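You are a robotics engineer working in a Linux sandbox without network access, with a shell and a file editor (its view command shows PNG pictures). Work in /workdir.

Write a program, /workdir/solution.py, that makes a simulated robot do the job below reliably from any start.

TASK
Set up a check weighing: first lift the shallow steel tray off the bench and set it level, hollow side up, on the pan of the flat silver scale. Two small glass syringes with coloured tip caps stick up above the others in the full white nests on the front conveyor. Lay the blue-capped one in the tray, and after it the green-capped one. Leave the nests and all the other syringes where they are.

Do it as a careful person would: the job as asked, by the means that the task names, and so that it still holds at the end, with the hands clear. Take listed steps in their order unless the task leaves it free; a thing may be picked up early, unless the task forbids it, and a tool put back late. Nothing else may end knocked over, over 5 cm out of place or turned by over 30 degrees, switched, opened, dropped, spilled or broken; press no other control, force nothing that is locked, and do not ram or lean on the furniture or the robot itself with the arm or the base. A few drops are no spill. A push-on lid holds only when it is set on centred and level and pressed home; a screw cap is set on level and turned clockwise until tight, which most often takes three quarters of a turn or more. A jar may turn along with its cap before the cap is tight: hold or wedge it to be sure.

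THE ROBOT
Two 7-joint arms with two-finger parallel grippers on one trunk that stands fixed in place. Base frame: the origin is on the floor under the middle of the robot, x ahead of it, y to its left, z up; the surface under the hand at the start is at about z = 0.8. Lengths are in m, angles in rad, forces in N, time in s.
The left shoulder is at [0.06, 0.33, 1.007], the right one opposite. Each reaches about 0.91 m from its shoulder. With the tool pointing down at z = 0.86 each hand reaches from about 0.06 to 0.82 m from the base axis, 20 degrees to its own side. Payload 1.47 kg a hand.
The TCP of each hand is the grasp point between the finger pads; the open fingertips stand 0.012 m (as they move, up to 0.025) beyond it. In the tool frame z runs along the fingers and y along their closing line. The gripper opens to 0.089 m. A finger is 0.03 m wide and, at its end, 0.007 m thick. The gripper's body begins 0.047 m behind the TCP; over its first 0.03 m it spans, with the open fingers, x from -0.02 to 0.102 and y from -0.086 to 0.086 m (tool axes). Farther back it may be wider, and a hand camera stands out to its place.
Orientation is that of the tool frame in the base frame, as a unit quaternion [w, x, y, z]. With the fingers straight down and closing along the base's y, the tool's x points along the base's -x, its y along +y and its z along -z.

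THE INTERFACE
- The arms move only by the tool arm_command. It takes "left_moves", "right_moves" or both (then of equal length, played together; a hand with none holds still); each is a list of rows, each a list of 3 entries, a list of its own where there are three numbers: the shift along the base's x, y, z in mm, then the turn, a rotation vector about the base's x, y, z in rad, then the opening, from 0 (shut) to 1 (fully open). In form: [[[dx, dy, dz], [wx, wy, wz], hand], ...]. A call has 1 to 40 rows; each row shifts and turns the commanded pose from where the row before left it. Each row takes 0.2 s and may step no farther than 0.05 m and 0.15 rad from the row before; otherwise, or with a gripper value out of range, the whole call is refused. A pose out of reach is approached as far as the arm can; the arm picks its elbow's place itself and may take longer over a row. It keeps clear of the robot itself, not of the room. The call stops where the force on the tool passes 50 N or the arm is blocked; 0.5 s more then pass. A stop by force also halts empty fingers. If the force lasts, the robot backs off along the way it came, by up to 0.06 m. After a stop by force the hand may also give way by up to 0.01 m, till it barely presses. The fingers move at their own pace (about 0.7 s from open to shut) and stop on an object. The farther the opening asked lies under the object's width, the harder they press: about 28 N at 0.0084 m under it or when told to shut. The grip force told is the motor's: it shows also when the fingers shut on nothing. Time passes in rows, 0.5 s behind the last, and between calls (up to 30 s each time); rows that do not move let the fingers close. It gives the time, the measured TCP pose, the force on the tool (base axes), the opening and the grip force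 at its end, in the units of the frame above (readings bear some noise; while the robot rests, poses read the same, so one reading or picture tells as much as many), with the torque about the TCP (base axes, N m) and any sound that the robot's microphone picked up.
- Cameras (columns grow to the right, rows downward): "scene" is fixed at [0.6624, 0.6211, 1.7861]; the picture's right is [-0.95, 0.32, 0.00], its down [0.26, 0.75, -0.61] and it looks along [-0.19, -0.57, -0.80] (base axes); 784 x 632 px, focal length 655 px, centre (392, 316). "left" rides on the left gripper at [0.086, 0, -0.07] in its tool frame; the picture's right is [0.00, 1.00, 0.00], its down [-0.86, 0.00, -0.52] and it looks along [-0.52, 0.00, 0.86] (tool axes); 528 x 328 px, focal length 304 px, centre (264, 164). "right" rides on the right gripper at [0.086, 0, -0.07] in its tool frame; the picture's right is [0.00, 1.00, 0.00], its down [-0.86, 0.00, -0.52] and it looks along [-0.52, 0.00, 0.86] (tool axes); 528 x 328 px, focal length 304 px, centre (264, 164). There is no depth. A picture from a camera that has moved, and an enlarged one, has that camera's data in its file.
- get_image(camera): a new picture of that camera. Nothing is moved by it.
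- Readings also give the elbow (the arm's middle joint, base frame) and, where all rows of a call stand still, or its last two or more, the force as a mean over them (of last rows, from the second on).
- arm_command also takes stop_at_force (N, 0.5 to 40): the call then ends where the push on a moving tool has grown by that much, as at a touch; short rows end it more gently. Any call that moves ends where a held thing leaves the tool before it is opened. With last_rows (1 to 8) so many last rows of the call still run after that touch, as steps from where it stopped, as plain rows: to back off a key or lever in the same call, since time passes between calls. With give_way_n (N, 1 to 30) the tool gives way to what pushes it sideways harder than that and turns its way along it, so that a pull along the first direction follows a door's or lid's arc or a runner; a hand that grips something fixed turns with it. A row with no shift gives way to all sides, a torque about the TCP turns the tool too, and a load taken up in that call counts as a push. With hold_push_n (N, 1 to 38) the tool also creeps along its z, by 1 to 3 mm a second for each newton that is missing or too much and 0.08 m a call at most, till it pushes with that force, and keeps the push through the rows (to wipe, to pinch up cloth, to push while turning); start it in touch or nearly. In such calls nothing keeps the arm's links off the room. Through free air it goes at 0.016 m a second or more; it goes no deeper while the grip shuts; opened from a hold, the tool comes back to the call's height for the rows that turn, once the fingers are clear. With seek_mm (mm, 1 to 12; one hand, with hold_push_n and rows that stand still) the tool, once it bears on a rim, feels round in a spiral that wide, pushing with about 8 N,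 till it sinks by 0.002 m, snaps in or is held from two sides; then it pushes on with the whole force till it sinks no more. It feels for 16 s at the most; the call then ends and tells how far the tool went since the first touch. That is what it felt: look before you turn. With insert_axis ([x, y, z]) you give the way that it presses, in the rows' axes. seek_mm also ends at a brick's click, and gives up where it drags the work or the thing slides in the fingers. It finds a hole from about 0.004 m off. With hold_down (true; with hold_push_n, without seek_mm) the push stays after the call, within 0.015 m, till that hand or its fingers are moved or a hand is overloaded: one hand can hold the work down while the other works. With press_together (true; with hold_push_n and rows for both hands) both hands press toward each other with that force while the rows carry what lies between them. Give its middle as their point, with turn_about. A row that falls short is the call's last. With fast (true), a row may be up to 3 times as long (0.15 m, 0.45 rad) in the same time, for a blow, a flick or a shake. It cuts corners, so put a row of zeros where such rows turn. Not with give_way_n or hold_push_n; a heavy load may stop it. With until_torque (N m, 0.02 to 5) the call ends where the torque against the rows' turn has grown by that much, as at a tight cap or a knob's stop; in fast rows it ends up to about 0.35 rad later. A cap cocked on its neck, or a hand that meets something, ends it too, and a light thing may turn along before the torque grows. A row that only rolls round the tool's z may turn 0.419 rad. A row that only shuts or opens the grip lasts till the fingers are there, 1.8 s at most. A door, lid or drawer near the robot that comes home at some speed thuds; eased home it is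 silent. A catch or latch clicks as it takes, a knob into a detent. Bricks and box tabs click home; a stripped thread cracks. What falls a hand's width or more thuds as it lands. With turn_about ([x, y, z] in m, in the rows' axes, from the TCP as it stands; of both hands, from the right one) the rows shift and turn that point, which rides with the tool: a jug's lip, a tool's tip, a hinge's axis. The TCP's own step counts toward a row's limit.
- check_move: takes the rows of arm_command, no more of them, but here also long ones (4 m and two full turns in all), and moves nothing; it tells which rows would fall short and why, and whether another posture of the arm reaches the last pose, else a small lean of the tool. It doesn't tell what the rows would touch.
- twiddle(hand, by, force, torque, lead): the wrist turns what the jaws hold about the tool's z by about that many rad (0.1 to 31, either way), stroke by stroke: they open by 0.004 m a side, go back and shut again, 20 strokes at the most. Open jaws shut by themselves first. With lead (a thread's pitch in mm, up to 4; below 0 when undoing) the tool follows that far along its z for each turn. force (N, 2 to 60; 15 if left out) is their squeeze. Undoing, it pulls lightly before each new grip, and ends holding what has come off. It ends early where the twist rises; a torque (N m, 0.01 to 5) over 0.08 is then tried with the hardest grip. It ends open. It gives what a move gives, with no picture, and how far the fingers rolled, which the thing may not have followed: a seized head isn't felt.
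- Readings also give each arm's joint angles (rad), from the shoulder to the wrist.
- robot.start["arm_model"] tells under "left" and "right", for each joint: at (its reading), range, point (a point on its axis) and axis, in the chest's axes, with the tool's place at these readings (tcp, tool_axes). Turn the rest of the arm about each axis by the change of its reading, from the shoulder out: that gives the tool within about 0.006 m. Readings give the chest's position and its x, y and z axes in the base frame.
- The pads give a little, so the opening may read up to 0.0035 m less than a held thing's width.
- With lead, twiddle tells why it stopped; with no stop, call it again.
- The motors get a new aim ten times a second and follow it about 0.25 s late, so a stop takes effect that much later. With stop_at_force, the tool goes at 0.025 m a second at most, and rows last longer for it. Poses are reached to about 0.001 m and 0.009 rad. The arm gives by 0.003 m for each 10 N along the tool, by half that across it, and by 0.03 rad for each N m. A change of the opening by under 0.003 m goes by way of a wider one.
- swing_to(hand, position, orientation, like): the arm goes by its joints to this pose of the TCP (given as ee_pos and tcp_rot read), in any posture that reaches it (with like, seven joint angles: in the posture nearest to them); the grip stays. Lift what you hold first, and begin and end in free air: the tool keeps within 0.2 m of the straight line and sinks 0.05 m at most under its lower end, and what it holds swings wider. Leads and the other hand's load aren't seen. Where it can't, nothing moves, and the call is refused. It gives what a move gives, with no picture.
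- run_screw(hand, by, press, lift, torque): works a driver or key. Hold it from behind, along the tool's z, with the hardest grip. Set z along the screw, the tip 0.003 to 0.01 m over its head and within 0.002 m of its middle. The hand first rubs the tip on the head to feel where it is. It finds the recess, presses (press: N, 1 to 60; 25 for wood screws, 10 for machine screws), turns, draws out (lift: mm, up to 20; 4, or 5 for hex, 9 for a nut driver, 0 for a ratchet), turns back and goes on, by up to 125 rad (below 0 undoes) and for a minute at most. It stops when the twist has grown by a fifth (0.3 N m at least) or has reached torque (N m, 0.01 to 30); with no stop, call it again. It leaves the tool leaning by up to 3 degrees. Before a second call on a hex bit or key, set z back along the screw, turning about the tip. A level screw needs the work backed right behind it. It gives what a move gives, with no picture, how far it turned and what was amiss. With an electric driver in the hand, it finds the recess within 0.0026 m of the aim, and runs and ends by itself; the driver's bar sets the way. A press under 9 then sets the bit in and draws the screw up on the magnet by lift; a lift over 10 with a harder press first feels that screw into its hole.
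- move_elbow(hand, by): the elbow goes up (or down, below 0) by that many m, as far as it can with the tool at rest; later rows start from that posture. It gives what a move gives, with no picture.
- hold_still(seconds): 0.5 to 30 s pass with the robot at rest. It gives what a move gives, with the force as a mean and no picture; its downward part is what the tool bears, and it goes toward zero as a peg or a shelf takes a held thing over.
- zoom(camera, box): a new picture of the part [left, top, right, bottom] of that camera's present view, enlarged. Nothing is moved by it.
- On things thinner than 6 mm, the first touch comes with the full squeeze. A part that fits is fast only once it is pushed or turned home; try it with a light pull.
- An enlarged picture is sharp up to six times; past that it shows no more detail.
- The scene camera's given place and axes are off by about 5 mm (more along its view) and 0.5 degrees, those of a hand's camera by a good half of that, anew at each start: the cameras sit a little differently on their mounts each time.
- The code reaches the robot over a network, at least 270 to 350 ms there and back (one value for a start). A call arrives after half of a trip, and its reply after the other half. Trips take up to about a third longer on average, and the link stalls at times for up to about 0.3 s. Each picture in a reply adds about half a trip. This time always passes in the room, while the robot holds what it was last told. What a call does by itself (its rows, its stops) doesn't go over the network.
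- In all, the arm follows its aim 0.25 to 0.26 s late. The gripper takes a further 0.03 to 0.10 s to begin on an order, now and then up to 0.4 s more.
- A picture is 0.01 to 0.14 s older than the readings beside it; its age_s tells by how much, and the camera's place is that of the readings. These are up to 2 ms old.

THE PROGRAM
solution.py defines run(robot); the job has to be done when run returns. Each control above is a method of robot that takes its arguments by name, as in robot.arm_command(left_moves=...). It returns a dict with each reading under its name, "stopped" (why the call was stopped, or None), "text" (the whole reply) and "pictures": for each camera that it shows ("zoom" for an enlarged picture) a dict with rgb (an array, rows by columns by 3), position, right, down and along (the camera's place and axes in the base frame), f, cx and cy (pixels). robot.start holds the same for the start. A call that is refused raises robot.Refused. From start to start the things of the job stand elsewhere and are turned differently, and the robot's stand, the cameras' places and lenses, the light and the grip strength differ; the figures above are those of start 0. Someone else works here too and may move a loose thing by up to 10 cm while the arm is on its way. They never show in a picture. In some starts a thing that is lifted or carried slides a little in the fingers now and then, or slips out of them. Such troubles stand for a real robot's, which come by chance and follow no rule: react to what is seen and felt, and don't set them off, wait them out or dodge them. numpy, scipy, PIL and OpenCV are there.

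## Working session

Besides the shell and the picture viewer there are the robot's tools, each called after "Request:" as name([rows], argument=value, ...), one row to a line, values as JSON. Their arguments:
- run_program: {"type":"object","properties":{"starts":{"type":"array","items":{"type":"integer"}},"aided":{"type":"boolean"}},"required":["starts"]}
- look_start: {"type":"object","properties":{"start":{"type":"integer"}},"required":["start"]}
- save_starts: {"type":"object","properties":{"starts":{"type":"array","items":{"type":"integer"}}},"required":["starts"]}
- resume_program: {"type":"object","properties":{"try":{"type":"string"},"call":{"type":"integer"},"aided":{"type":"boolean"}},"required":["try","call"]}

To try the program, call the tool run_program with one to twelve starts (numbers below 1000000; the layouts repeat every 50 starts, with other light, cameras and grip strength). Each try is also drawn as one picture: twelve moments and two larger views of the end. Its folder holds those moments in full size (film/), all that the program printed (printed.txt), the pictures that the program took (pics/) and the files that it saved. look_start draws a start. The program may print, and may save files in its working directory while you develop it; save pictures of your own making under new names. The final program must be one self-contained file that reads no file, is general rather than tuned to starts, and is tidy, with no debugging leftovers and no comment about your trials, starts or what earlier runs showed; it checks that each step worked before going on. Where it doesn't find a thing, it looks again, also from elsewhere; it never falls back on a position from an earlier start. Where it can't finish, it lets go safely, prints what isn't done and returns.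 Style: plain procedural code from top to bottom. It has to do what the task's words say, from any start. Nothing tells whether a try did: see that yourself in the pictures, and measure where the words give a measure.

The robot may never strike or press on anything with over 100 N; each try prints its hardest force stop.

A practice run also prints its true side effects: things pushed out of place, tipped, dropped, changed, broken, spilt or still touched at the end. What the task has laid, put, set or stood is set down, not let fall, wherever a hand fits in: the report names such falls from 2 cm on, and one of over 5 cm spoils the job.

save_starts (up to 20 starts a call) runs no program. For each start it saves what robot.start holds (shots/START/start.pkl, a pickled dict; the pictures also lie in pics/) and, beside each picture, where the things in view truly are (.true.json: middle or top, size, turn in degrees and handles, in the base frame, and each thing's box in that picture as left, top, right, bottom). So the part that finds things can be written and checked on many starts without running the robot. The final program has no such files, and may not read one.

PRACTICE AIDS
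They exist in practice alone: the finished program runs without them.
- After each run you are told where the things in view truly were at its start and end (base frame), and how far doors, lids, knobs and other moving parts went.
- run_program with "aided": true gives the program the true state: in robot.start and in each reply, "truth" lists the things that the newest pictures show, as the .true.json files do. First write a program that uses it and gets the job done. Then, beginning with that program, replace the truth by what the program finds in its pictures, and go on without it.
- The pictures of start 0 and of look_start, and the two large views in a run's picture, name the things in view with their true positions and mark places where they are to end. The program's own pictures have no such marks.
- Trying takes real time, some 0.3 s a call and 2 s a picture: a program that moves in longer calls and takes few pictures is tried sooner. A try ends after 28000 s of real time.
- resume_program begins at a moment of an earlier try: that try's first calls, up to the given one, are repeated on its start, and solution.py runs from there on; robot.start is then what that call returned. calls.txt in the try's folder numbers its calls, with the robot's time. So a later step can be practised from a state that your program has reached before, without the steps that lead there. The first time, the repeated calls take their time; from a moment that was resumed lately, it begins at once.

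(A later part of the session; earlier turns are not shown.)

Request:
run_program(starts=[40,41,42,43,44,45,46,47,48,49], aided=false)

```text
start 40: the program ran to its end; ended at 187 s after 117 calls; force stops 0; side effects: none; picture: runs/017_start40/film.png
truly, at the start (base frame, m): steel tray middle [0.481, 0.178, 0.809], turned 51.0 degrees; check scale pan top [0.428, -0.1, 0.818], turned -90.0 degrees; blue capped syringe middle [0.791, -0.159, 0.948], turned -90.0 degrees; green capped syringe middle [0.791, 0.184, 0.948], turned -90.0 degrees; front left syringe nest middle [0.876, 0.124, 0.906], turned -90.0 degrees; front right syringe nest middle [0.876, -0.185, 0.906], turned -90.0 degrees; check scale tare button middle [0.324, -0.155, 0.819], slid to -0.0 (shut 0.0, open 0.002); check scale middle [0.41, -0.1, 0.809], turned -90.0 degrees; grey capped syringe middle [0.625, 0.245, 0.837], turned -90.0 degrees; blue sample rack middle [0.625, 0.27, 0.817], turned -90.0 degrees; red pot lid middle [0.615, -0.18, 0.879], turned -90.0 degrees; green pot lid middle [0.625, -0.28, 0.879], turned -90.0 degrees; reject pot middle [0.615, -0.18, 0.841], turned -90.0 degrees; quality sample pot middle [0.625, -0.28, 0.841], turned -90.0 degrees
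truly, at the end (base frame, m): steel tray middle [0.432, -0.099, 0.827], turned 91.0 degrees; check scale pan top [0.428, -0.1, 0.818], turned -90.0 degrees; blue capped syringe middle [0.416, -0.129, 0.828], turned -177.0 degrees; green capped syringe middle [0.456, -0.072, 0.828], turned 1.0 degrees; front left syringe nest middle [0.876, 0.124, 0.906], turned -90.0 degrees; front right syringe nest middle [0.876, -0.185, 0.906], turned -90.0 degrees; red emergency stop button middle [0.457, -0.645, 0.907], slid to 0.0 (shut 0.0, open 0.007); row lifter switch middle [0.362, -0.645, 0.888], turned to 45.0 degrees (shut -45.0, open 45.0); green pot lid middle [0.625, -0.28, 0.879], turned -90.0 degrees; nest stops switch middle [0.362, -0.735, 0.888], turned to -45.0 degrees (shut -45.0, open 45.0); blue reset button middle [0.455, -0.735, 0.885], slid to -0.0 (shut 0.0, open 0.004); quality sample pot middle [0.625, -0.28, 0.841], turned -90.0 degrees; green start button middle [0.58, 0.668, 0.86], slid to -0.0 (shut 0.0, open 0.004); grey capped syringe middle [0.625, 0.245, 0.837], turned -90.0 degrees; red pot lid middle [0.615, -0.18, 0.879], turned -90.0 degrees; blue sample rack middle [0.625, 0.27, 0.817], turned -90.0 degrees
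truly, parts that move: check scale tare button slides from 0 (shut) to 2 (open) mm: -0 at the start, -0 to -0 on the way, -0 at the end; red emergency stop button slides from 0 (shut) to 7 (open) mm: 0 at the start, 0 to 0 on the way, 0 at the end; green start button slides from 0 (shut) to 4 (open) mm: -0 at the start, -0 to -0 on the way, -0 at the end; row lifter switch turns from -45 (shut) to 45 (open) degrees: 45 at the start, 45 to 45 on the way, 45 at the end; nest stops switch turns from -45 (shut) to 45 (open) degrees: -45 at the start, -45 to -45 on the way, -45 at the end; blue reset button slides from 0 (shut) to 4 (open) mm: -0 at the start, -0 to -0 on the way, -0 at the end
Done: the tray is on the pan with both syringes in it.

start 41: the program ran to its end; ended at 193 s after 110 calls; force stops 0; side effects: none; picture: runs/017_start41/film.png
truly, at the start (base frame, m): steel tray middle [0.314, 0.071, 0.809], turned -45.0 degrees; check scale pan top [0.378, -0.15, 0.818], turned -90.0 degrees; blue capped syringe middle [0.741, -0.209, 0.948], turned -90.0 degrees; green capped syringe middle [0.741, 0.134, 0.948], turned -90.0 degrees; front left syringe nest middle [0.826, 0.074, 0.906], turned -90.0 degrees; front right syringe nest middle [0.826, -0.235, 0.906], turned -90.0 degrees; check scale tare button middle [0.274, -0.205, 0.819], slid to -0.0 (shut 0.0, open 0.002); check scale middle [0.36, -0.15, 0.809], turned -90.0 degrees; red pot lid middle [0.565, -0.23, 0.879], turned -90.0 degrees; grey capped syringe middle [0.575, 0.195, 0.837], turned -90.0 degrees; green pot lid middle [0.575, -0.33, 0.879], turned -90.0 degrees; reject pot middle [0.565, -0.23, 0.841], turned -90.0 degrees; blue sample rack middle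 [0.575, 0.22, 0.817], turned -90.0 degrees; quality sample pot middle [0.575, -0.33, 0.841], turned -90.0 degrees; syringe middle [0.733, 0.152, 0.884], turned -90.0 degrees; syringe middle [0.733, 0.117, 0.884], turned -90.0 degrees
truly, at the end (base frame, m): steel tray middle [0.38, -0.152, 0.827], turned -91.0 degrees; check scale pan top [0.378, -0.15, 0.818], turned -90.0 degrees; blue capped syringe middle [0.359, -0.18, 0.828], turned -180.0 degrees; green capped syringe middle [0.402, -0.125, 0.828], turned -3.0 degrees; front left syringe nest middle [0.826, 0.074, 0.906], turned -90.0 degrees; front right syringe nest middle [0.826, -0.235, 0.906], turned -90.0 degrees; green pot lid middle [0.575, -0.33, 0.879], turned -90.0 degrees; red emergency stop button middle [0.407, -0.695, 0.907], slid to 0.0 (shut 0.0, open 0.007); green start button middle [0.53, 0.618, 0.86], slid to -0.0 (shut 0.0, open 0.004); quality sample pot middle [0.575, -0.33, 0.841], turned -90.0 degrees; red pot lid middle [0.565, -0.23, 0.879], turned -90.0 degrees; row lifter switch middle [0.312, -0.695, 0.888], turned to 45.0 degrees (shut -45.0, open 45.0); leak tester lid middle [0.576, 0.69, 0.914], turned to -0.0 degrees (shut 0.0, open 105.0); pre-inked stamp middle [0.435, 0.67, 0.833], turned -84.0 degrees; reject pot middle [0.565, -0.23, 0.841], turned -90.0 degrees; check scale tare button middle [0.274, -0.205, 0.819], slid to -0.0 (shut 0.0, open 0.002)
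truly, parts that move: check scale tare button slides from 0 (shut) to 2 (open) mm: -0 at the start, -0 to -0 on the way, -0 at the end; green start button slides from 0 (shut) to 4 (open) mm: -0 at the start, -0 to -0 on the way, -0 at the end; leak tester lid turns from 0 (shut) to 105 (open) degrees: -0 at the start, -0 to -0 on the way, -0 at the end; red emergency stop button slides from 0 (shut) to 7 (open) mm: 0 at the start, 0 to 0 on the way, 0 at the end; row lifter switch turns from -45 (shut) to 45 (open) degrees: 45 at the start, 45 to 45 on the way, 45 at the end
Done: the tray is on the pan with both syringes in it.

start 42: the program ran to its end; ended at 143 s after 86 calls; force stops 0; side effects: none; picture: runs/017_start42/film.png
truly, at the start (base frame, m): steel tray middle [0.401, 0.199, 0.809], turned -79.0 degrees; check scale pan top [0.378, -0.15, 0.818], turned -90.0 degrees; blue capped syringe middle [0.741, -0.209, 0.948], turned -90.0 degrees; green capped syringe middle [0.741, 0.134, 0.948], turned -90.0 degrees; front left syringe nest middle [0.826, 0.075, 0.906], turned -90.0 degrees; front right syringe nest middle [0.826, -0.235, 0.906], turned -90.0 degrees; check scale middle [0.36, -0.15, 0.809], turned -90.0 degrees; red pot lid middle [0.565, -0.23, 0.879], turned -90.0 degrees; check scale tare button middle [0.274, -0.205, 0.819], slid to -0.0 (shut 0.0, open 0.002); reject pot middle [0.565, -0.23, 0.841], turned -90.0 degrees; green pot lid middle [0.575, -0.33, 0.879], turned -90.0 degrees; grey capped syringe middle [0.575, 0.195, 0.837], turned -90.0 degrees; quality sample pot middle [0.575, -0.33, 0.841], turned -90.0 degrees; blue sample rack middle [0.575, 0.22, 0.817], turned -90.0 degrees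; syringe middle [0.733, -0.158, 0.884], turned -90.0 degrees; syringe middle [0.733, -0.192, 0.884], turned -90.0 degrees
truly, at the end (base frame, m): steel tray middle [0.378, -0.149, 0.827], turned -90.0 degrees; check scale pan top [0.378, -0.15, 0.818], turned -90.0 degrees; blue capped syringe middle [0.36, -0.178, 0.828], turned -179.0 degrees; green capped syringe middle [0.398, -0.118, 0.828], turned -1.0 degrees; front left syringe nest middle [0.826, 0.074, 0.906], turned -90.0 degrees; front right syringe nest middle [0.826, -0.235, 0.906], turned -90.0 degrees; green pot lid middle [0.575, -0.33, 0.879], turned -90.0 degrees; red emergency stop button middle [0.407, -0.695, 0.907], slid to 0.0 (shut 0.0, open 0.007); quality sample pot middle [0.575, -0.33, 0.841], turned -90.0 degrees; red pot lid middle [0.565, -0.23, 0.879], turned -90.0 degrees; row lifter switch middle [0.312, -0.695, 0.888], turned to 45.0 degrees (shut -45.0, open 45.0); reject pot middle [0.565, -0.23, 0.841], turned -90.0 degrees; check scale tare button middle [0.274, -0.205, 0.819], slid to -0.0 (shut 0.0, open 0.002); grey capped syringe middle [0.575, 0.195, 0.837], turned -90.0 degrees; blue sample rack middle [0.575, 0.22, 0.817], turned -90.0 degrees; check scale middle [0.36, -0.15, 0.809], turned -90.0 degrees
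truly, parts that move: check scale tare button slides from 0 (shut) to 2 (open) mm: -0 at the start, -0 to -0 on the way, -0 at the end; red emergency stop button slides from 0 (shut) to 7 (open) mm: 0 at the start, 0 to 0 on the way, 0 at the end; row lifter switch turns from -45 (shut) to 45 (open) degrees: 45 at the start, 45 to 45 on the way, 45 at the end; blue reset button slides from 0 (shut) to 4 (open) mm: -0 at the start, -0 to -0 on the way, -0 at the end
Done: the tray is on the pan with both syringes in it.

start 43: the program ran to its end; ended at 140 s after 86 calls; force stops 0; side effects: none; picture: runs/017_start43/film.png
truly, at the start (base frame, m): steel tray middle [0.329, 0.11, 0.809], turned -126.0 degrees; check scale pan top [0.378, -0.2, 0.818], turned -90.0 degrees; blue capped syringe middle [0.741, -0.259, 0.948], turned -90.0 degrees; green capped syringe middle [0.741, 0.084, 0.948], turned -90.0 degrees; front left syringe nest middle [0.826, 0.024, 0.906], turned -90.0 degrees; front right syringe nest middle [0.826, -0.285, 0.906], turned -90.0 degrees; check scale middle [0.36, -0.2, 0.809], turned -90.0 degrees; grey capped syringe middle [0.575, 0.145, 0.837], turned -90.0 degrees; check scale tare button middle [0.274, -0.255, 0.819], slid to -0.0 (shut 0.0, open 0.002); red pot lid middle [0.565, -0.28, 0.879], turned -90.0 degrees; blue sample rack middle [0.575, 0.17, 0.817], turned -90.0 degrees; reject pot middle [0.565, -0.28, 0.841], turned -90.0 degrees; green pot lid middle [0.575, -0.38, 0.879], turned -90.0 degrees; syringe middle [0.733, 0.102, 0.884], turned -90.0 degrees; syringe middle [0.733, 0.067, 0.884], turned -90.0 degrees; syringe middle [0.733, 0.033, 0.884], turned -90.0 degrees
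truly, at the end (base frame, m): steel tray middle [0.38, -0.2, 0.827], turned -90.0 degrees; check scale pan top [0.378, -0.2, 0.818], turned -90.0 degrees; blue capped syringe middle [0.367, -0.228, 0.828], turned -179.0 degrees; green capped syringe middle [0.4, -0.171, 0.828], turned -1.0 degrees; front left syringe nest middle [0.826, 0.024, 0.906], turned -90.0 degrees; front right syringe nest middle [0.826, -0.285, 0.906], turned -90.0 degrees; green pot lid middle [0.575, -0.38, 0.879], turned -90.0 degrees; red pot lid middle [0.565, -0.28, 0.879], turned -90.0 degrees; quality sample pot middle [0.575, -0.38, 0.841], turned -90.0 degrees; reject pot middle [0.565, -0.28, 0.841], turned -90.0 degrees; check scale tare button middle [0.274, -0.255, 0.819], slid to -0.0 (shut 0.0, open 0.002); red emergency stop button middle [0.407, -0.745, 0.907], slid to 0.0 (shut 0.0, open 0.007); check scale middle [0.36, -0.2, 0.809], turned -90.0 degrees; batch record pad middle [0.31, 0.65, 0.804], turned -87.0 degrees; row lifter switch middle [0.312, -0.745, 0.888], turned to 45.0 degrees (shut -45.0, open 45.0); syringe middle [0.733, -0.345, 0.884], turned -90.0 degrees
truly, parts that move: check scale tare button slides from 0 (shut) to 2 (open) mm: -0 at the start, -0 to -0 on the way, -0 at the end; red emergency stop button slides from 0 (shut) to 7 (open) mm: 0 at the start, 0 to 0 on the way, 0 at the end; row lifter switch turns from -45 (shut) to 45 (open) degrees: 45 at the start, 45 to 45 on the way, 45 at the end
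Done: the tray is on the pan with both syringes in it.

start 44: the program ran to its end; ended at 146 s after 86 calls; force stops 0; side effects: none; picture: runs/017_start44/film.png
truly, at the start (base frame, m): steel tray middle [0.366, 0.207, 0.809], turned 166.0 degrees; check scale pan top [0.428, -0.15, 0.818], turned -90.0 degrees; blue capped syringe middle [0.791, -0.209, 0.948], turned -90.0 degrees; green capped syringe middle [0.791, 0.134, 0.948], turned -90.0 degrees; front left syringe nest middle [0.876, 0.074, 0.906], turned -90.0 degrees; front right syringe nest middle [0.876, -0.235, 0.906], turned -90.0 degrees; check scale tare button middle [0.324, -0.205, 0.819], slid to -0.0 (shut 0.0, open 0.002); check scale middle [0.41, -0.15, 0.809], turned -90.0 degrees; grey capped syringe middle [0.625, 0.195, 0.837], turned -90.0 degrees; red pot lid middle [0.615, -0.23, 0.879], turned -90.0 degrees; blue sample rack middle [0.625, 0.22, 0.817], turned -90.0 degrees; reject pot middle [0.615, -0.23, 0.841], turned -90.0 degrees; green pot lid middle [0.625, -0.33, 0.879], turned -90.0 degrees
truly, at the end (base frame, m): steel tray middle [0.425, -0.149, 0.827], turned 91.0 degrees; check scale pan top [0.428, -0.15, 0.818], turned -90.0 degrees; blue capped syringe middle [0.405, -0.178, 0.828], turned -178.0 degrees; green capped syringe middle [0.443, -0.118, 0.828], turned -1.0 degrees; front left syringe nest middle [0.876, 0.074, 0.906], turned -90.0 degrees; front right syringe nest middle [0.876, -0.235, 0.906], turned -90.0 degrees; green pot lid middle [0.625, -0.33, 0.879], turned -90.0 degrees; red emergency stop button middle [0.457, -0.695, 0.907], slid to 0.0 (shut 0.0, open 0.007); row lifter switch middle [0.362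, -0.695, 0.888], turned to 45.0 degrees (shut -45.0, open 45.0); quality sample pot middle [0.625, -0.33, 0.841], turned -90.0 degrees; red pot lid middle [0.615, -0.23, 0.879], turned -90.0 degrees; check scale tare button middle [0.324, -0.205, 0.819], slid to -0.0 (shut 0.0, open 0.002); reject pot middle [0.615, -0.23, 0.841], turned -90.0 degrees; check scale middle [0.41, -0.15, 0.809], turned -90.0 degrees; grey capped syringe middle [0.625, 0.195, 0.837], turned -90.0 degrees; nest stops switch middle [0.362, -0.785, 0.888], turned to -45.0 degrees (shut -45.0, open 45.0)
truly, parts that move: check scale tare button slides from 0 (shut) to 2 (open) mm: -0 at the start, -0 to -0 on the way, -0 at the end; red emergency stop button slides from 0 (shut) to 7 (open) mm: 0 at the start, 0 to 0 on the way, 0 at the end; row lifter switch turns from -45 (shut) to 45 (open) degrees: 45 at the start, 45 to 45 on the way, 45 at the end; nest stops switch turns from -45 (shut) to 45 (open) degrees: -45 at the start, -45 to -45 on the way, -45 at the end; blue reset button slides from 0 (shut) to 4 (open) mm: -0 at the start, -0 to -0 on the way, -0 at the end
Done: the tray is on the pan with both syringes in it.

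start 45: the program ran to its end; ended at 148 s after 86 calls; force stops 0; side effects: none; picture: runs/017_start45/film.png
truly, at the start (base frame, m): steel tray middle [0.403, 0.226, 0.809], turned -94.0 degrees; check scale pan top [0.378, -0.15, 0.818], turned -90.0 degrees; blue capped syringe middle [0.741, -0.209, 0.948], turned -90.0 degrees; green capped syringe middle [0.741, 0.134, 0.948], turned -90.0 degrees; front left syringe nest middle [0.826, 0.075, 0.906], turned -90.0 degrees; front right syringe nest middle [0.826, -0.235, 0.906], turned -90.0 degrees; check scale middle [0.36, -0.15, 0.809], turned -90.0 degrees; grey capped syringe middle [0.575, 0.195, 0.837], turned -90.0 degrees; red pot lid middle [0.565, -0.23, 0.879], turned -90.0 degrees; check scale tare button middle [0.274, -0.205, 0.819], slid to -0.0 (shut 0.0, open 0.002); blue sample rack middle [0.575, 0.22, 0.817], turned -90.0 degrees; reject pot middle [0.565, -0.23, 0.841], turned -90.0 degrees; green pot lid middle [0.575, -0.33, 0.879], turned -90.0 degrees; syringe middle [0.733, 0.152, 0.884], turned -90.0 degrees; syringe middle [0.733, 0.118, 0.884], turned -90.0 degrees; syringe middle [0.733, 0.083, 0.884], turned -90.0 degrees
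truly, at the end (base frame, m): steel tray middle [0.379, -0.148, 0.827], turned -90.0 degrees; check scale pan top [0.378, -0.15, 0.818], turned -90.0 degrees; blue capped syringe middle [0.361, -0.176, 0.828], turned -179.0 degrees; green capped syringe middle [0.397, -0.12, 0.828], turned -2.0 degrees; front left syringe nest middle [0.826, 0.074, 0.906], turned -90.0 degrees; front right syringe nest middle [0.826, -0.235, 0.906], turned -90.0 degrees; green pot lid middle [0.575, -0.33, 0.879], turned -90.0 degrees; red emergency stop button middle [0.407, -0.695, 0.907], slid to 0.0 (shut 0.0, open 0.007); quality sample pot middle [0.575, -0.33, 0.841], turned -90.0 degrees; red pot lid middle [0.565, -0.23, 0.879], turned -90.0 degrees; row lifter switch middle [0.312, -0.695, 0.888], turned to 45.0 degrees (shut -45.0, open 45.0); reject pot middle [0.565, -0.23, 0.841], turned -90.0 degrees; check scale tare button middle [0.274, -0.205, 0.819], slid to -0.0 (shut 0.0, open 0.002); grey capped syringe middle [0.575, 0.195, 0.837], turned -90.0 degrees; blue sample rack middle [0.575, 0.22, 0.817], turned -90.0 degrees; check scale middle [0.36, -0.15, 0.809], turned -90.0 degrees
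truly, parts that move: check scale tare button slides from 0 (shut) to 2 (open) mm: -0 at the start, -0 to -0 on the way, -0 at the end; red emergency stop button slides from 0 (shut) to 7 (open) mm: 0 at the start, 0 to 0 on the way, 0 at the end; row lifter switch turns from -45 (shut) to 45 (open) degrees: 45 at the start, 45 to 45 on the way, 45 at the end
Done: the tray is on the pan with both syringes in it.

start 46: the program ran to its end; ended at 157 s after 96 calls; force stops 0; side effects: none; picture: runs/017_start46/film.png
truly, at the start (base frame, m): steel tray middle [0.414, 0.34, 0.809], turned 96.0 degrees; check scale pan top [0.428, -0.1, 0.818], turned -90.0 degrees; blue capped syringe middle [0.791, -0.159, 0.948], turned -90.0 degrees; green capped syringe middle [0.791, 0.184, 0.948], turned -90.0 degrees; front left syringe nest middle [0.876, 0.125, 0.906], turned -90.0 degrees; front right syringe nest middle [0.876, -0.185, 0.906], turned -90.0 degrees; grey capped syringe middle [0.625, 0.245, 0.837], turned -90.0 degrees; blue sample rack middle [0.625, 0.27, 0.817], turned -90.0 degrees; check scale middle [0.41, -0.1, 0.809], turned -90.0 degrees; check scale tare button middle [0.324, -0.155, 0.819], slid to -0.0 (shut 0.0, open 0.002); red pot lid middle [0.615, -0.18, 0.879], turned -90.0 degrees; reject pot middle [0.615, -0.18, 0.841], turned -90.0 degrees; green pot lid middle [0.625, -0.28, 0.879], turned -90.0 degrees
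truly, at the end (base frame, m): steel tray middle [0.43, -0.103, 0.827], turned 91.0 degrees; check scale pan top [0.428, -0.1, 0.818], turned -90.0 degrees; blue capped syringe middle [0.411, -0.131, 0.828], turned -178.0 degrees; green capped syringe middle [0.451, -0.075, 0.828], turned -2.0 degrees; front left syringe nest middle [0.876, 0.125, 0.906], turned -90.0 degrees; front right syringe nest middle [0.876, -0.185, 0.906], turned -90.0 degrees; red emergency stop button middle [0.457, -0.645, 0.907], slid to 0.0 (shut 0.0, open 0.007); row lifter switch middle [0.362, -0.645, 0.888], turned to 45.0 degrees (shut -45.0, open 45.0); green pot lid middle [0.625, -0.28, 0.879], turned -90.0 degrees; nest stops switch middle [0.362, -0.735, 0.888], turned to -45.0 degrees (shut -45.0, open 45.0); blue reset button middle [0.455, -0.735, 0.885], slid to -0.0 (shut 0.0, open 0.004); green start button middle [0.58, 0.668, 0.86], slid to -0.0 (shut 0.0, open 0.004); quality sample pot middle [0.625, -0.28, 0.841], turned -90.0 degrees; grey capped syringe middle [0.625, 0.245, 0.837], turned -90.0 degrees; red pot lid middle [0.615, -0.18, 0.879], turned -90.0 degrees; blue sample rack middle [0.625, 0.27, 0.817], turned -90.0 degrees
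truly, parts that move: check scale tare button slides from 0 (shut) to 2 (open) mm: -0 at the start, -0 to -0 on the way, -0 at the end; red emergency stop button slides from 0 (shut) to 7 (open) mm: 0 at the start, 0 to 0 on the way, 0 at the end; row lifter switch turns from -45 (shut) to 45 (open) degrees: 45 at the start, 45 to 45 on the way, 45 at the end; green start button slides from 0 (shut) to 4 (open) mm: -0 at the start, -0 to -0 on the way, -0 at the end; leak tester lid turns from 0 (shut) to 105 (open) degrees: -0 at the start, -0 to -0 on the way, -0 at the end; nest stops switch turns from -45 (shut) to 45 (open) degrees: -45 at the start, -45 to -45 on the way, -45 at the end; blue reset button slides from 0 (shut) to 4 (open) mm: -0 at the start, -0 to -0 on the way, -0 at the end
Done: the tray is on the pan with both syringes in it.

start 47: the program ran to its end; ended at 141 s after 86 calls; force stops 0; side effects: none; picture: runs/017_start47/film.png
truly, at the start (base frame, m): steel tray middle [0.402, 0.136, 0.809], turned 84.0 degrees; check scale pan top [0.378, -0.15, 0.818], turned -90.0 degrees; blue capped syringe middle [0.741, -0.209, 0.948], turned -90.0 degrees; green capped syringe middle [0.741, 0.134, 0.948], turned -90.0 degrees; front left syringe nest middle [0.826, 0.074, 0.906], turned -90.0 degrees; front right syringe nest middle [0.826, -0.235, 0.906], turned -90.0 degrees; check scale middle [0.36, -0.15, 0.809], turned -90.0 degrees; check scale tare button middle [0.274, -0.205, 0.819], slid to -0.0 (shut 0.0, open 0.002); red pot lid middle [0.565, -0.23, 0.879], turned -90.0 degrees; reject pot middle [0.565, -0.23, 0.841], turned -90.0 degrees; green pot lid middle [0.575, -0.33, 0.879], turned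 -90.0 degrees; grey capped syringe middle [0.575, 0.195, 0.837], turned -90.0 degrees; quality sample pot middle [0.575, -0.33, 0.841], turned -90.0 degrees; blue sample rack middle [0.575, 0.22, 0.817], turned -90.0 degrees; syringe middle [0.733, -0.158, 0.884], turned -90.0 degrees; syringe middle [0.733, -0.192, 0.884], turned -90.0 degrees
truly, at the end (base frame, m): steel tray middle [0.382, -0.15, 0.827], turned 90.0 degrees; check scale pan top [0.378, -0.15, 0.818], turned -90.0 degrees; blue capped syringe middle [0.364, -0.177, 0.828], turned -178.0 degrees; green capped syringe middle [0.407, -0.122, 0.828], turned 0.0 degrees; front left syringe nest middle [0.826, 0.074, 0.906], turned -90.0 degrees; front right syringe nest middle [0.826, -0.235, 0.906], turned -90.0 degrees; green pot lid middle [0.575, -0.33, 0.879], turned -90.0 degrees; red emergency stop button middle [0.407, -0.695, 0.907], slid to 0.0 (shut 0.0, open 0.007); quality sample pot middle [0.575, -0.33, 0.841], turned -90.0 degrees; red pot lid middle [0.565, -0.23, 0.879], turned -90.0 degrees; row lifter switch middle [0.312, -0.695, 0.888], turned to 45.0 degrees (shut -45.0, open 45.0); reject pot middle [0.565, -0.23, 0.841], turned -90.0 degrees; check scale tare button middle [0.274, -0.205, 0.819], slid to -0.0 (shut 0.0, open 0.002); grey capped syringe middle [0.575, 0.195, 0.837], turned -90.0 degrees; blue sample rack middle [0.575, 0.22, 0.817], turned -90.0 degrees; check scale middle [0.36, -0.15, 0.809], turned -90.0 degrees
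truly, parts that move: check scale tare button slides from 0 (shut) to 2 (open) mm: -0 at the start, -0 to -0 on the way, -0 at the end; red emergency stop button slides from 0 (shut) to 7 (open) mm: 0 at the start, 0 to 0 on the way, 0 at the end; row lifter switch turns from -45 (shut) to 45 (open) degrees: 45 at the start, 45 to 45 on the way, 45 at the end
Done: the tray is on the pan with both syringes in it.

start 48: the program ran to its end; ended at 143 s after 86 calls; force stops 0; side effects: none; picture: runs/017_start48/film.png
truly, at the start (base frame, m): steel tray middle [0.366, 0.323, 0.809], turned -94.0 degrees; check scale pan top [0.428, -0.1, 0.818], turned -90.0 degrees; blue capped syringe middle [0.791, -0.159, 0.948], turned -90.0 degrees; green capped syringe middle [0.791, 0.184, 0.948], turned -90.0 degrees; front left syringe nest middle [0.876, 0.124, 0.906], turned -90.0 degrees; front right syringe nest middle [0.876, -0.185, 0.906], turned -90.0 degrees; check scale tare button middle [0.324, -0.155, 0.819], slid to -0.0 (shut 0.0, open 0.002); check scale middle [0.41, -0.1, 0.809], turned -90.0 degrees; red pot lid middle [0.615, -0.18, 0.879], turned -90.0 degrees; grey capped syringe middle [0.625, 0.245, 0.837], turned -90.0 degrees; reject pot middle [0.615, -0.18, 0.841], turned -90.0 degrees; green pot lid middle [0.625, -0.28, 0.879], turned -90.0 degrees; blue sample rack middle [0.625, 0.27, 0.817], turned -90.0 degrees; quality sample pot middle [0.625, -0.28, 0.841], turned -90.0 degrees
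truly, at the end (base frame, m): steel tray middle [0.427, -0.102, 0.827], turned -90.0 degrees; check scale pan top [0.428, -0.1, 0.818], turned -90.0 degrees; blue capped syringe middle [0.411, -0.131, 0.828], turned -179.0 degrees; green capped syringe middle [0.447, -0.079, 0.828], turned -1.0 degrees; front left syringe nest middle [0.876, 0.124, 0.906], turned -90.0 degrees; front right syringe nest middle [0.876, -0.185, 0.906], turned -90.0 degrees; red emergency stop button middle [0.457, -0.645, 0.907], slid to 0.0 (shut 0.0, open 0.007); row lifter switch middle [0.362, -0.645, 0.888], turned to 45.0 degrees (shut -45.0, open 45.0); green pot lid middle [0.625, -0.28, 0.879], turned -90.0 degrees; nest stops switch middle [0.362, -0.735, 0.888], turned to -45.0 degrees (shut -45.0, open 45.0); blue reset button middle [0.455, -0.735, 0.885], slid to -0.0 (shut 0.0, open 0.004); quality sample pot middle [0.625, -0.28, 0.841], turned -90.0 degrees; green start button middle [0.58, 0.668, 0.86], slid to -0.0 (shut 0.0, open 0.004); grey capped syringe middle [0.625, 0.245, 0.837], turned -90.0 degrees; red pot lid middle [0.615, -0.18, 0.879], turned -90.0 degrees; blue sample rack middle [0.625, 0.27, 0.817], turned -90.0 degrees
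truly, parts that move: check scale tare button slides from 0 (shut) to 2 (open) mm: -0 at the start, -0 to -0 on the way, -0 at the end; red emergency stop button slides from 0 (shut) to 7 (open) mm: 0 at the start, 0 to 0 on the way, 0 at the end; row lifter switch turns from -45 (shut) to 45 (open) degrees: 45 at the start, 45 to 45 on the way, 45 at the end; green start button slides from 0 (shut) to 4 (open) mm: -0 at the start, -0 to -0 on the way, -0 at the end; nest stops switch turns from -45 (shut) to 45 (open) degrees: -45 at the start, -45 to -45 on the way, -45 at the end; blue reset button slides from 0 (shut) to 4 (open) mm: -0 at the start, -0 to -0 on the way, -0 at the end
Done: the tray is on the pan with both syringes in it.

start 49: the program ran to its end; ended at 151 s after 86 calls; force stops 0; side effects: none; picture: runs/017_start49/film.png
truly, at the start (base frame, m): steel tray middle [0.387, 0.204, 0.809], turned 45.0 degrees; check scale pan top [0.378, -0.1, 0.818], turned -90.0 degrees; blue capped syringe middle [0.741, -0.159, 0.948], turned -90.0 degrees; green capped syringe middle [0.741, 0.184, 0.948], turned -90.0 degrees; front left syringe nest middle [0.826, 0.124, 0.906], turned -90.0 degrees; front right syringe nest middle [0.826, -0.185, 0.906], turned -90.0 degrees; check scale middle [0.36, -0.1, 0.809], turned -90.0 degrees; red pot lid middle [0.565, -0.18, 0.879], turned -90.0 degrees; check scale tare button middle [0.274, -0.155, 0.819], slid to -0.0 (shut 0.0, open 0.002); reject pot middle [0.565, -0.18, 0.841], turned -90.0 degrees; green pot lid middle [0.575, -0.28, 0.879], turned -90.0 degrees; grey capped syringe middle [0.575, 0.245, 0.837], turned -90.0 degrees; quality sample pot middle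 [0.575, -0.28, 0.841], turned -90.0 degrees; blue sample rack middle [0.575, 0.27, 0.817], turned -90.0 degrees; syringe middle [0.733, -0.108, 0.884], turned -90.0 degrees; syringe middle [0.733, -0.142, 0.884], turned -90.0 degrees
truly, at the end (base frame, m): steel tray middle [0.38, -0.101, 0.827], turned 90.0 degrees; check scale pan top [0.378, -0.1, 0.818], turned -90.0 degrees; blue capped syringe middle [0.361, -0.13, 0.828], turned -179.0 degrees; green capped syringe middle [0.398, -0.072, 0.828], turned -1.0 degrees; front left syringe nest middle [0.826, 0.124, 0.906], turned -90.0 degrees; front right syringe nest middle [0.826, -0.185, 0.906], turned -90.0 degrees; red emergency stop button middle [0.407, -0.645, 0.907], slid to 0.0 (shut 0.0, open 0.007); row lifter switch middle [0.312, -0.645, 0.888], turned to 45.0 degrees (shut -45.0, open 45.0); green pot lid middle [0.575, -0.28, 0.879], turned -90.0 degrees; quality sample pot middle [0.575, -0.28, 0.841], turned -90.0 degrees; grey capped syringe middle [0.575, 0.245, 0.837], turned -90.0 degrees; red pot lid middle [0.565, -0.18, 0.879], turned -90.0 degrees; blue reset button middle [0.405, -0.735, 0.885], slid to -0.0 (shut 0.0, open 0.004); blue sample rack middle [0.575, 0.27, 0.817], turned -90.0 degrees; nest stops switch middle [0.312, -0.735, 0.888], turned to -45.0 degrees (shut -45.0, open 45.0); reject pot middle [0.565, -0.18, 0.841], turned -90.0 degrees
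truly, parts that move: check scale tare button slides from 0 (shut) to 2 (open) mm: -0 at the start, -0 to -0 on the way, -0 at the end; red emergency stop button slides from 0 (shut) to 7 (open) mm: 0 at the start, 0 to 0 on the way, 0 at the end; row lifter switch turns from -45 (shut) to 45 (open) degrees: 45 at the start, 45 to 45 on the way, 45 at the end; blue reset button slides from 0 (shut) to 4 (open) mm: -0 at the start, -0 to -0 on the way, -0 at the end; nest stops switch turns from -45 (shut) to 45 (open) degrees: -45 at the start, -45 to -45 on the way, -45 at the end
Done: the tray is on the pan with both syringes in it.
```

```bash
cd /workdir && ls runs/017_start40 runs/017_start40/film | head -40; for s in 40 41 46; do echo "== $s"; cut -c1-220 runs/017_start$s/calls.txt | sed -n 1,62p; done
```

```text
runs/017_start40:
calls.txt
film
film.png
pics
printed.txt
solution.py

runs/017_start40/film:
00_0s.png
01_12s.png
02_33s.png
03_47s.png
04_59s.png
05_74s.png
06_94s.png
07_109s.png
08_123s.png
09_142s.png
10_170s.png
11_187s.png
== 40
1 2.3 s arm_command
2 5.2 s arm_command
3 5.5 s get_image
4 8.3 s arm_command
5 8.7 s get_image
6 11.6 s arm_command
7 11.9 s get_image
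8 13.0 s get_image
9 15.2 s arm_command
10 15.5 s get_image
11 19.7 s arm_command
12 20.0 s get_image
13 22.4 s arm_command
14 22.8 s get_image
15 24.4 s arm_command
16 25.8 s arm_command
17 27.4 s arm_command
18 28.9 s arm_command
19 30.9 s arm_command
20 32.9 s arm_command
21 33.2 s get_image
22 34.4 s get_image
23 36.8 s arm_command
24 37.1 s get_image
25 41.3 s arm_command
26 41.6 s get_image
27 44.0 s arm_command
28 44.2 s get_image
29 45.8 s arm_command
30 47.2 s arm_command
31 48.2 s arm_command
32 51.2 s arm_command
33 52.7 s arm_command
34 54.7 s arm_command
35 56.9 s arm_command
36 57.2 s get_image
37 59.1 s arm_command
38 59.5 s get_image
39 60.5 s get_image
40 63.0 s arm_command
41 63.3 s get_image
42 67.6 s arm_command
43 67.9 s get_image
44 70.3 s arm_command
45 70.6 s get_image
46 72.2 s arm_command
47 73.6 s arm_command
48 74.6 s arm_command
49 78.8 s arm_command
50 81.9 s arm_command
51 83.4 s arm_command
52 85.5 s arm_command
53 88.0 s arm_command
54 88.3 s get_image
55 89.2 s get_image
56 90.5 s arm_command
57 94.0 s arm_command
58 95.6 s swing_to
59 97.0 s arm_command
60 97.3 s get_image
61 98.7 s arm_command
62 99.0 s get_image
== 41
1 2.1 s arm_command
2 4.6 s arm_command
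3 5.0 s get_image
4 8.1 s arm_command
5 8.4 s get_image
6 11.4 s arm_command
7 11.8 s get_image
8 12.9 s get_image
9 18.2 s arm_command
10 18.6 s get_image
11 22.9 s arm_command
12 23.2 s get_image
13 25.7 s arm_command
14 26.1 s get_image
15 27.7 s arm_command
16 29.2 s arm_command
17 31.1 s arm_command
18 32.7 s arm_command
19 34.9 s arm_command
20 39.4 s arm_command
21 39.7 s get_image
22 40.9 s get_image
23 45.8 s arm_command
24 46.1 s get_image
25 50.4 s arm_command
26 50.7 s get_image
27 52.8 s arm_command
28 57.4 s arm_command
29 57.7 s get_image
30 59.8 s arm_command
31 60.2 s get_image
32 61.1 s get_image
33 66.3 s arm_command
34 66.7 s get_image
35 71.0 s arm_command
36 71.3 s get_image
37 73.8 s arm_command
38 74.2 s get_image
39 75.8 s arm_command
40 77.3 s arm_command
41 79.2 s arm_command
42 83.0 s arm_command
43 86.0 s arm_command
44 87.6 s arm_command
45 89.7 s arm_command
46 92.3 s arm_command
47 92.6 s get_image
48 93.7 s get_image
49 95.1 s arm_command
50 98.8 s arm_command
51 101.3 s swing_to
52 103.5 s arm_command
53 103.8 s get_image
54 105.3 s arm_command
55 105.7 s get_image
56 108.4 s arm_command
57 108.8 s get_image
58 110.8 s arm_command
59 111.2 s get_image
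60 113.0 s arm_command
61 113.4 s get_image
62 115.2 s arm_command
== 46
1 2.7 s arm_command
2 5.7 s arm_command
3 6.0 s get_image
4 8.9 s arm_command
5 9.2 s get_image
6 12.5 s arm_command
7 12.8 s get_image
8 14.0 s get_image
9 17.1 s arm_command
10 17.4 s get_image
11 21.6 s arm_command
12 21.9 s get_image
13 23.9 s arm_command
14 27.3 s arm_command
15 27.6 s get_image
16 29.5 s arm_command
17 29.8 s get_image
18 31.0 s get_image
19 34.5 s arm_command
20 34.8 s get_image
21 39.0 s arm_command
22 39.2 s get_image
23 41.7 s arm_command
24 41.9 s get_image
25 43.5 s arm_command
26 44.9 s arm_command
27 46.5 s arm_command
28 53.9 s arm_command
29 56.9 s arm_command
30 57.9 s arm_command
31 59.9 s arm_command
32 62.3 s arm_command
33 62.6 s get_image
34 63.4 s get_image
35 64.8 s arm_command
36 68.2 s arm_command
37 69.8 s swing_to
38 71.3 s arm_command
39 71.6 s get_image
40 73.2 s arm_command
41 73.4 s get_image
42 76.5 s arm_command
43 76.8 s get_image
44 78.7 s arm_command
45 79.0 s get_image
46 81.3 s arm_command
47 81.6 s get_image
48 83.2 s arm_command
49 85.2 s arm_command
50 86.4 s arm_command
51 87.9 s arm_command
52 90.7 s arm_command
53 93.7 s arm_command
54 94.0 s get_image
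55 98.1 s arm_command
56 98.4 s get_image
57 100.1 s arm_command
58 102.1 s arm_command
59 104.9 s arm_command
60 105.2 s get_image
61 106.6 s arm_command
62 106.9 s get_image
```

View /workdir/runs/017_start40/film.png

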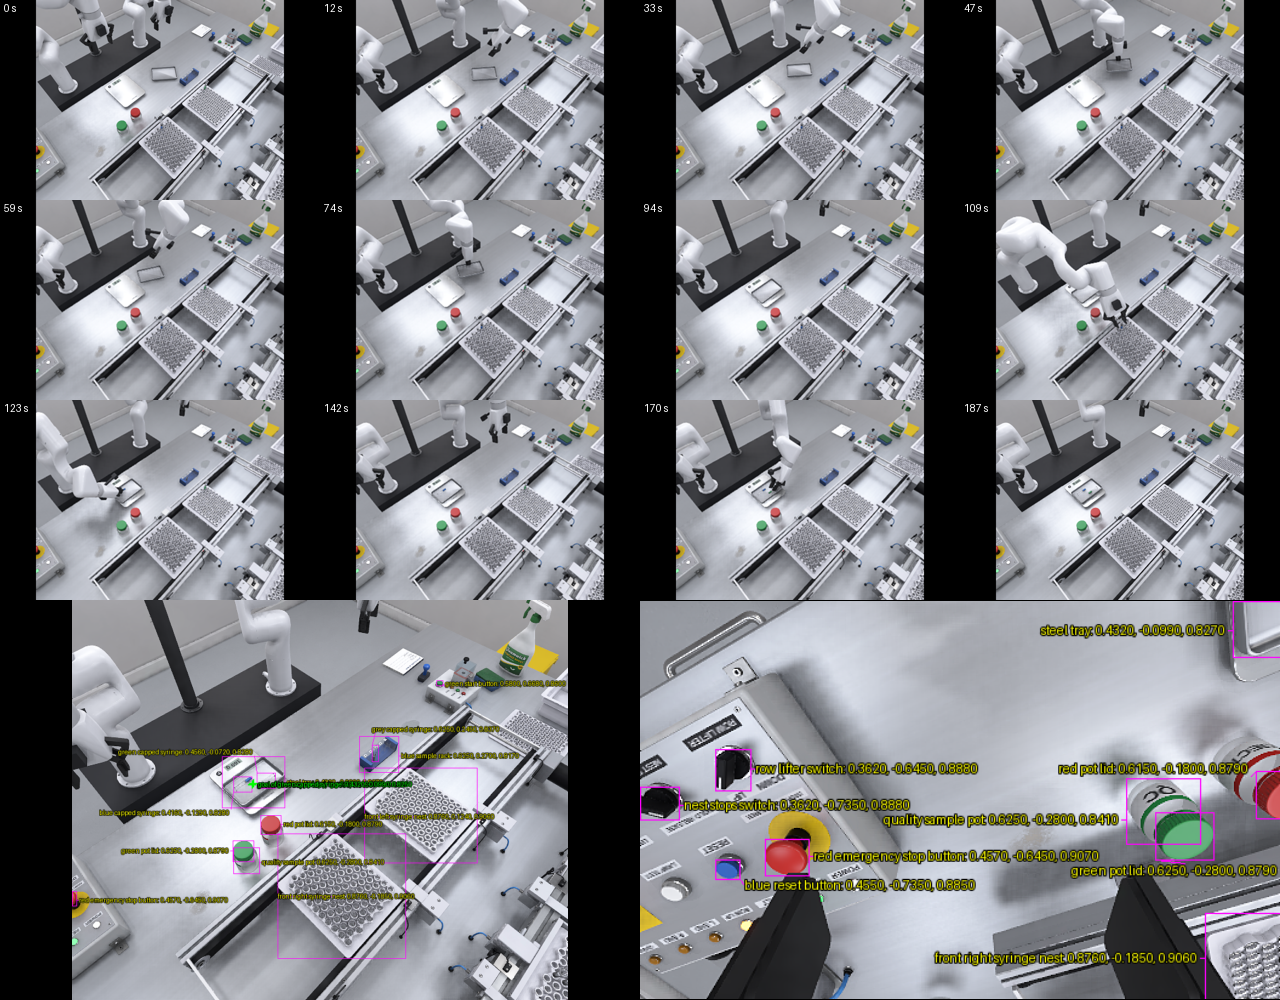

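View /workdir/runs/017_start41/film.png

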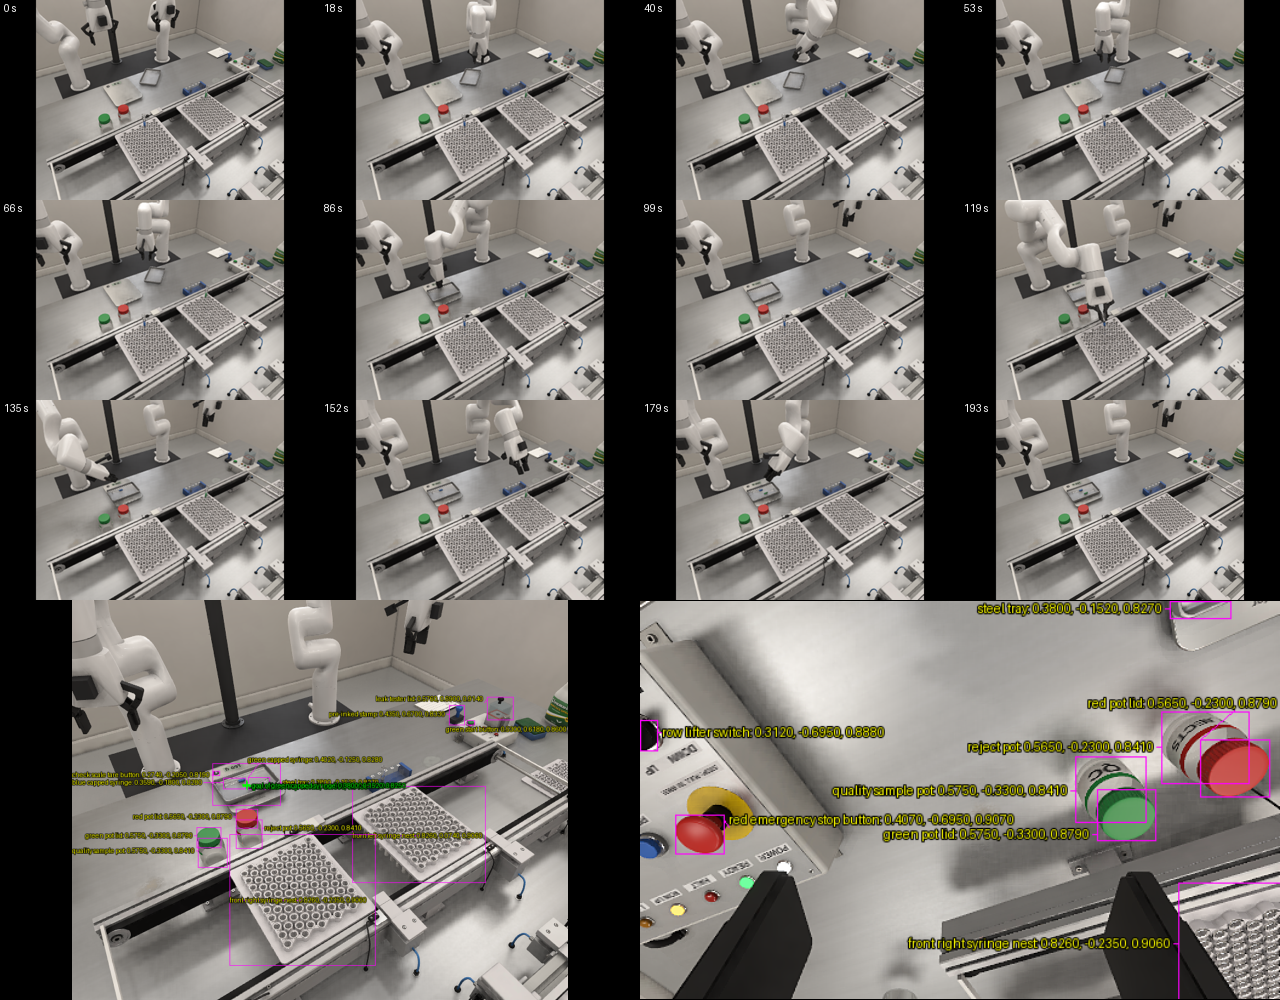

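View /workdir/runs/017_start46/film.png

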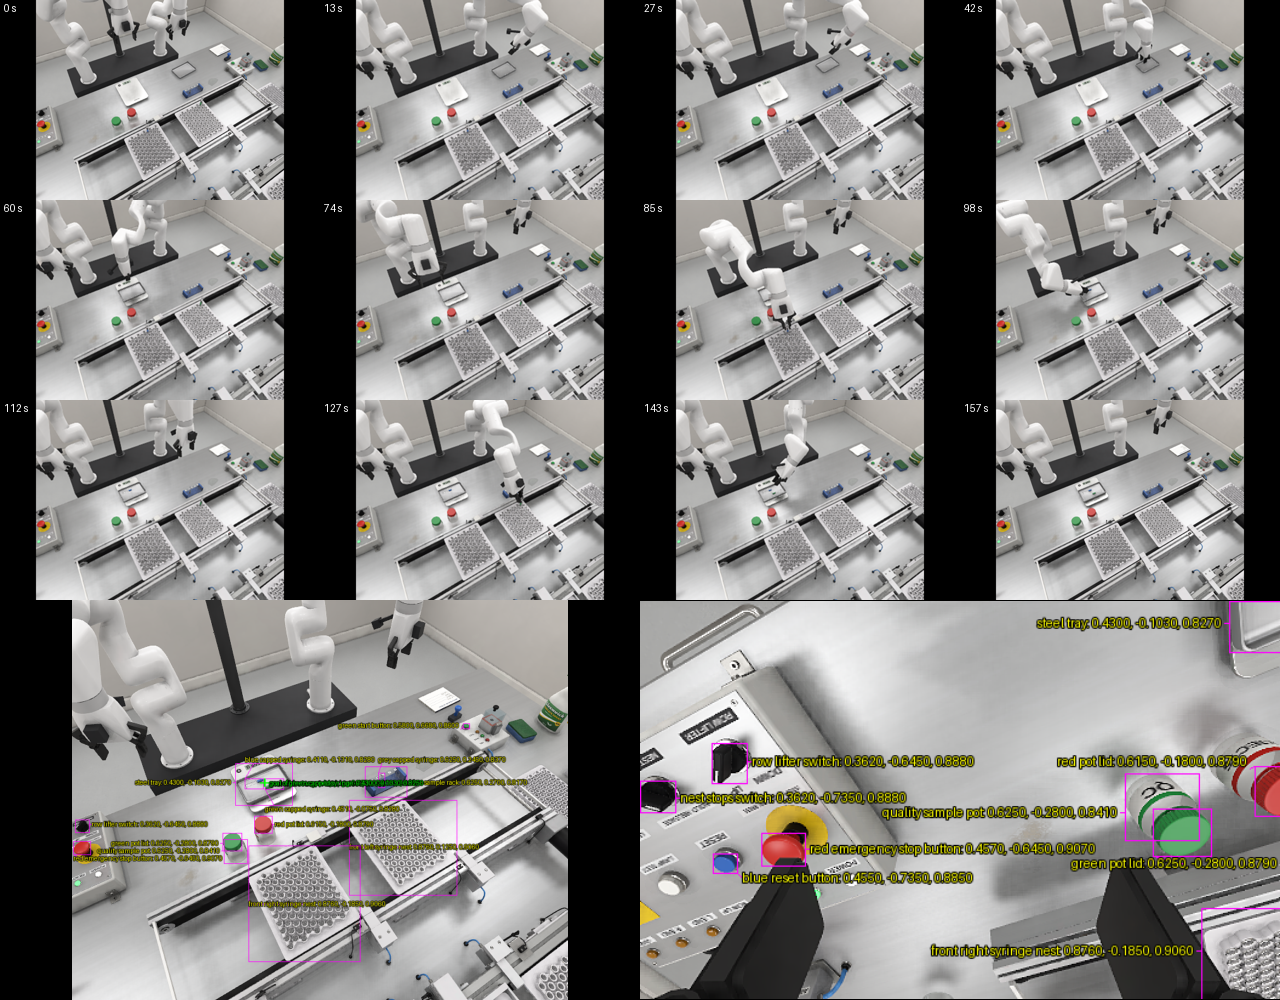

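```bash
cd /workdir && ls runs/017_start46/pics | grep png | tr '\n' ' ' ; cat > /tmp/mont.py <<'E'
import glob, sys, json, numpy as np
from PIL import Image, ImageDraw
def sheet(files, cols, name):
    ims=[]
    for f in files:
        im=Image.open(f).convert('RGB').resize((440,273)); ImageDraw.Draw(im).text((4,4),f.split('/')[1][4:]+' '+f.split('/')[-1],fill=(255,0,255)); ims.append(im)
    rows=-(-len(ims)//cols); s=Image.new('RGB',(cols*440,rows*273))
    for i,im in enumerate(ims): s.paste(im,(i%cols*440,i//cols*273))
    s.save(name)
ends=[sorted(glob.glob(f'runs/017_start{s}/pics/*left.png'))[-2] for s in range(40,50)]
sheet(ends,3,'/tmp/ends.png')
a=[f for f in sorted(glob.glob('runs/017_start46/pics/*left.png'))][4:10]
b=[f for f in sorted(glob.glob('runs/017_start41/pics/*left.png'))][8:14]
sheet(a+b,3,'/tmp/moved.png')
E
python /tmp/mont.py; cmp solution.py runs/017_start49/solution.py && echo same
```

```text
000_left.png 000_right.png 000_scene.png 004_left.png 006_left.png 009_left.png 010_left.png 012_left.png 015_left.png 019_left.png 021_left.png 022_left.png 025_left.png 027_left.png 030_left.png 041_left.png 042_left.png 048_right.png 050_right.png 053_right.png 055_right.png 058_right.png 067_right.png 070_right.png 075_right.png 077_right.png 083_left.png 085_left.png 088_left.png 090_left.png 092_left.png 101_left.png 103_left.png 108_left.png 110_left.png 112_left.png 115_left.png same
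```

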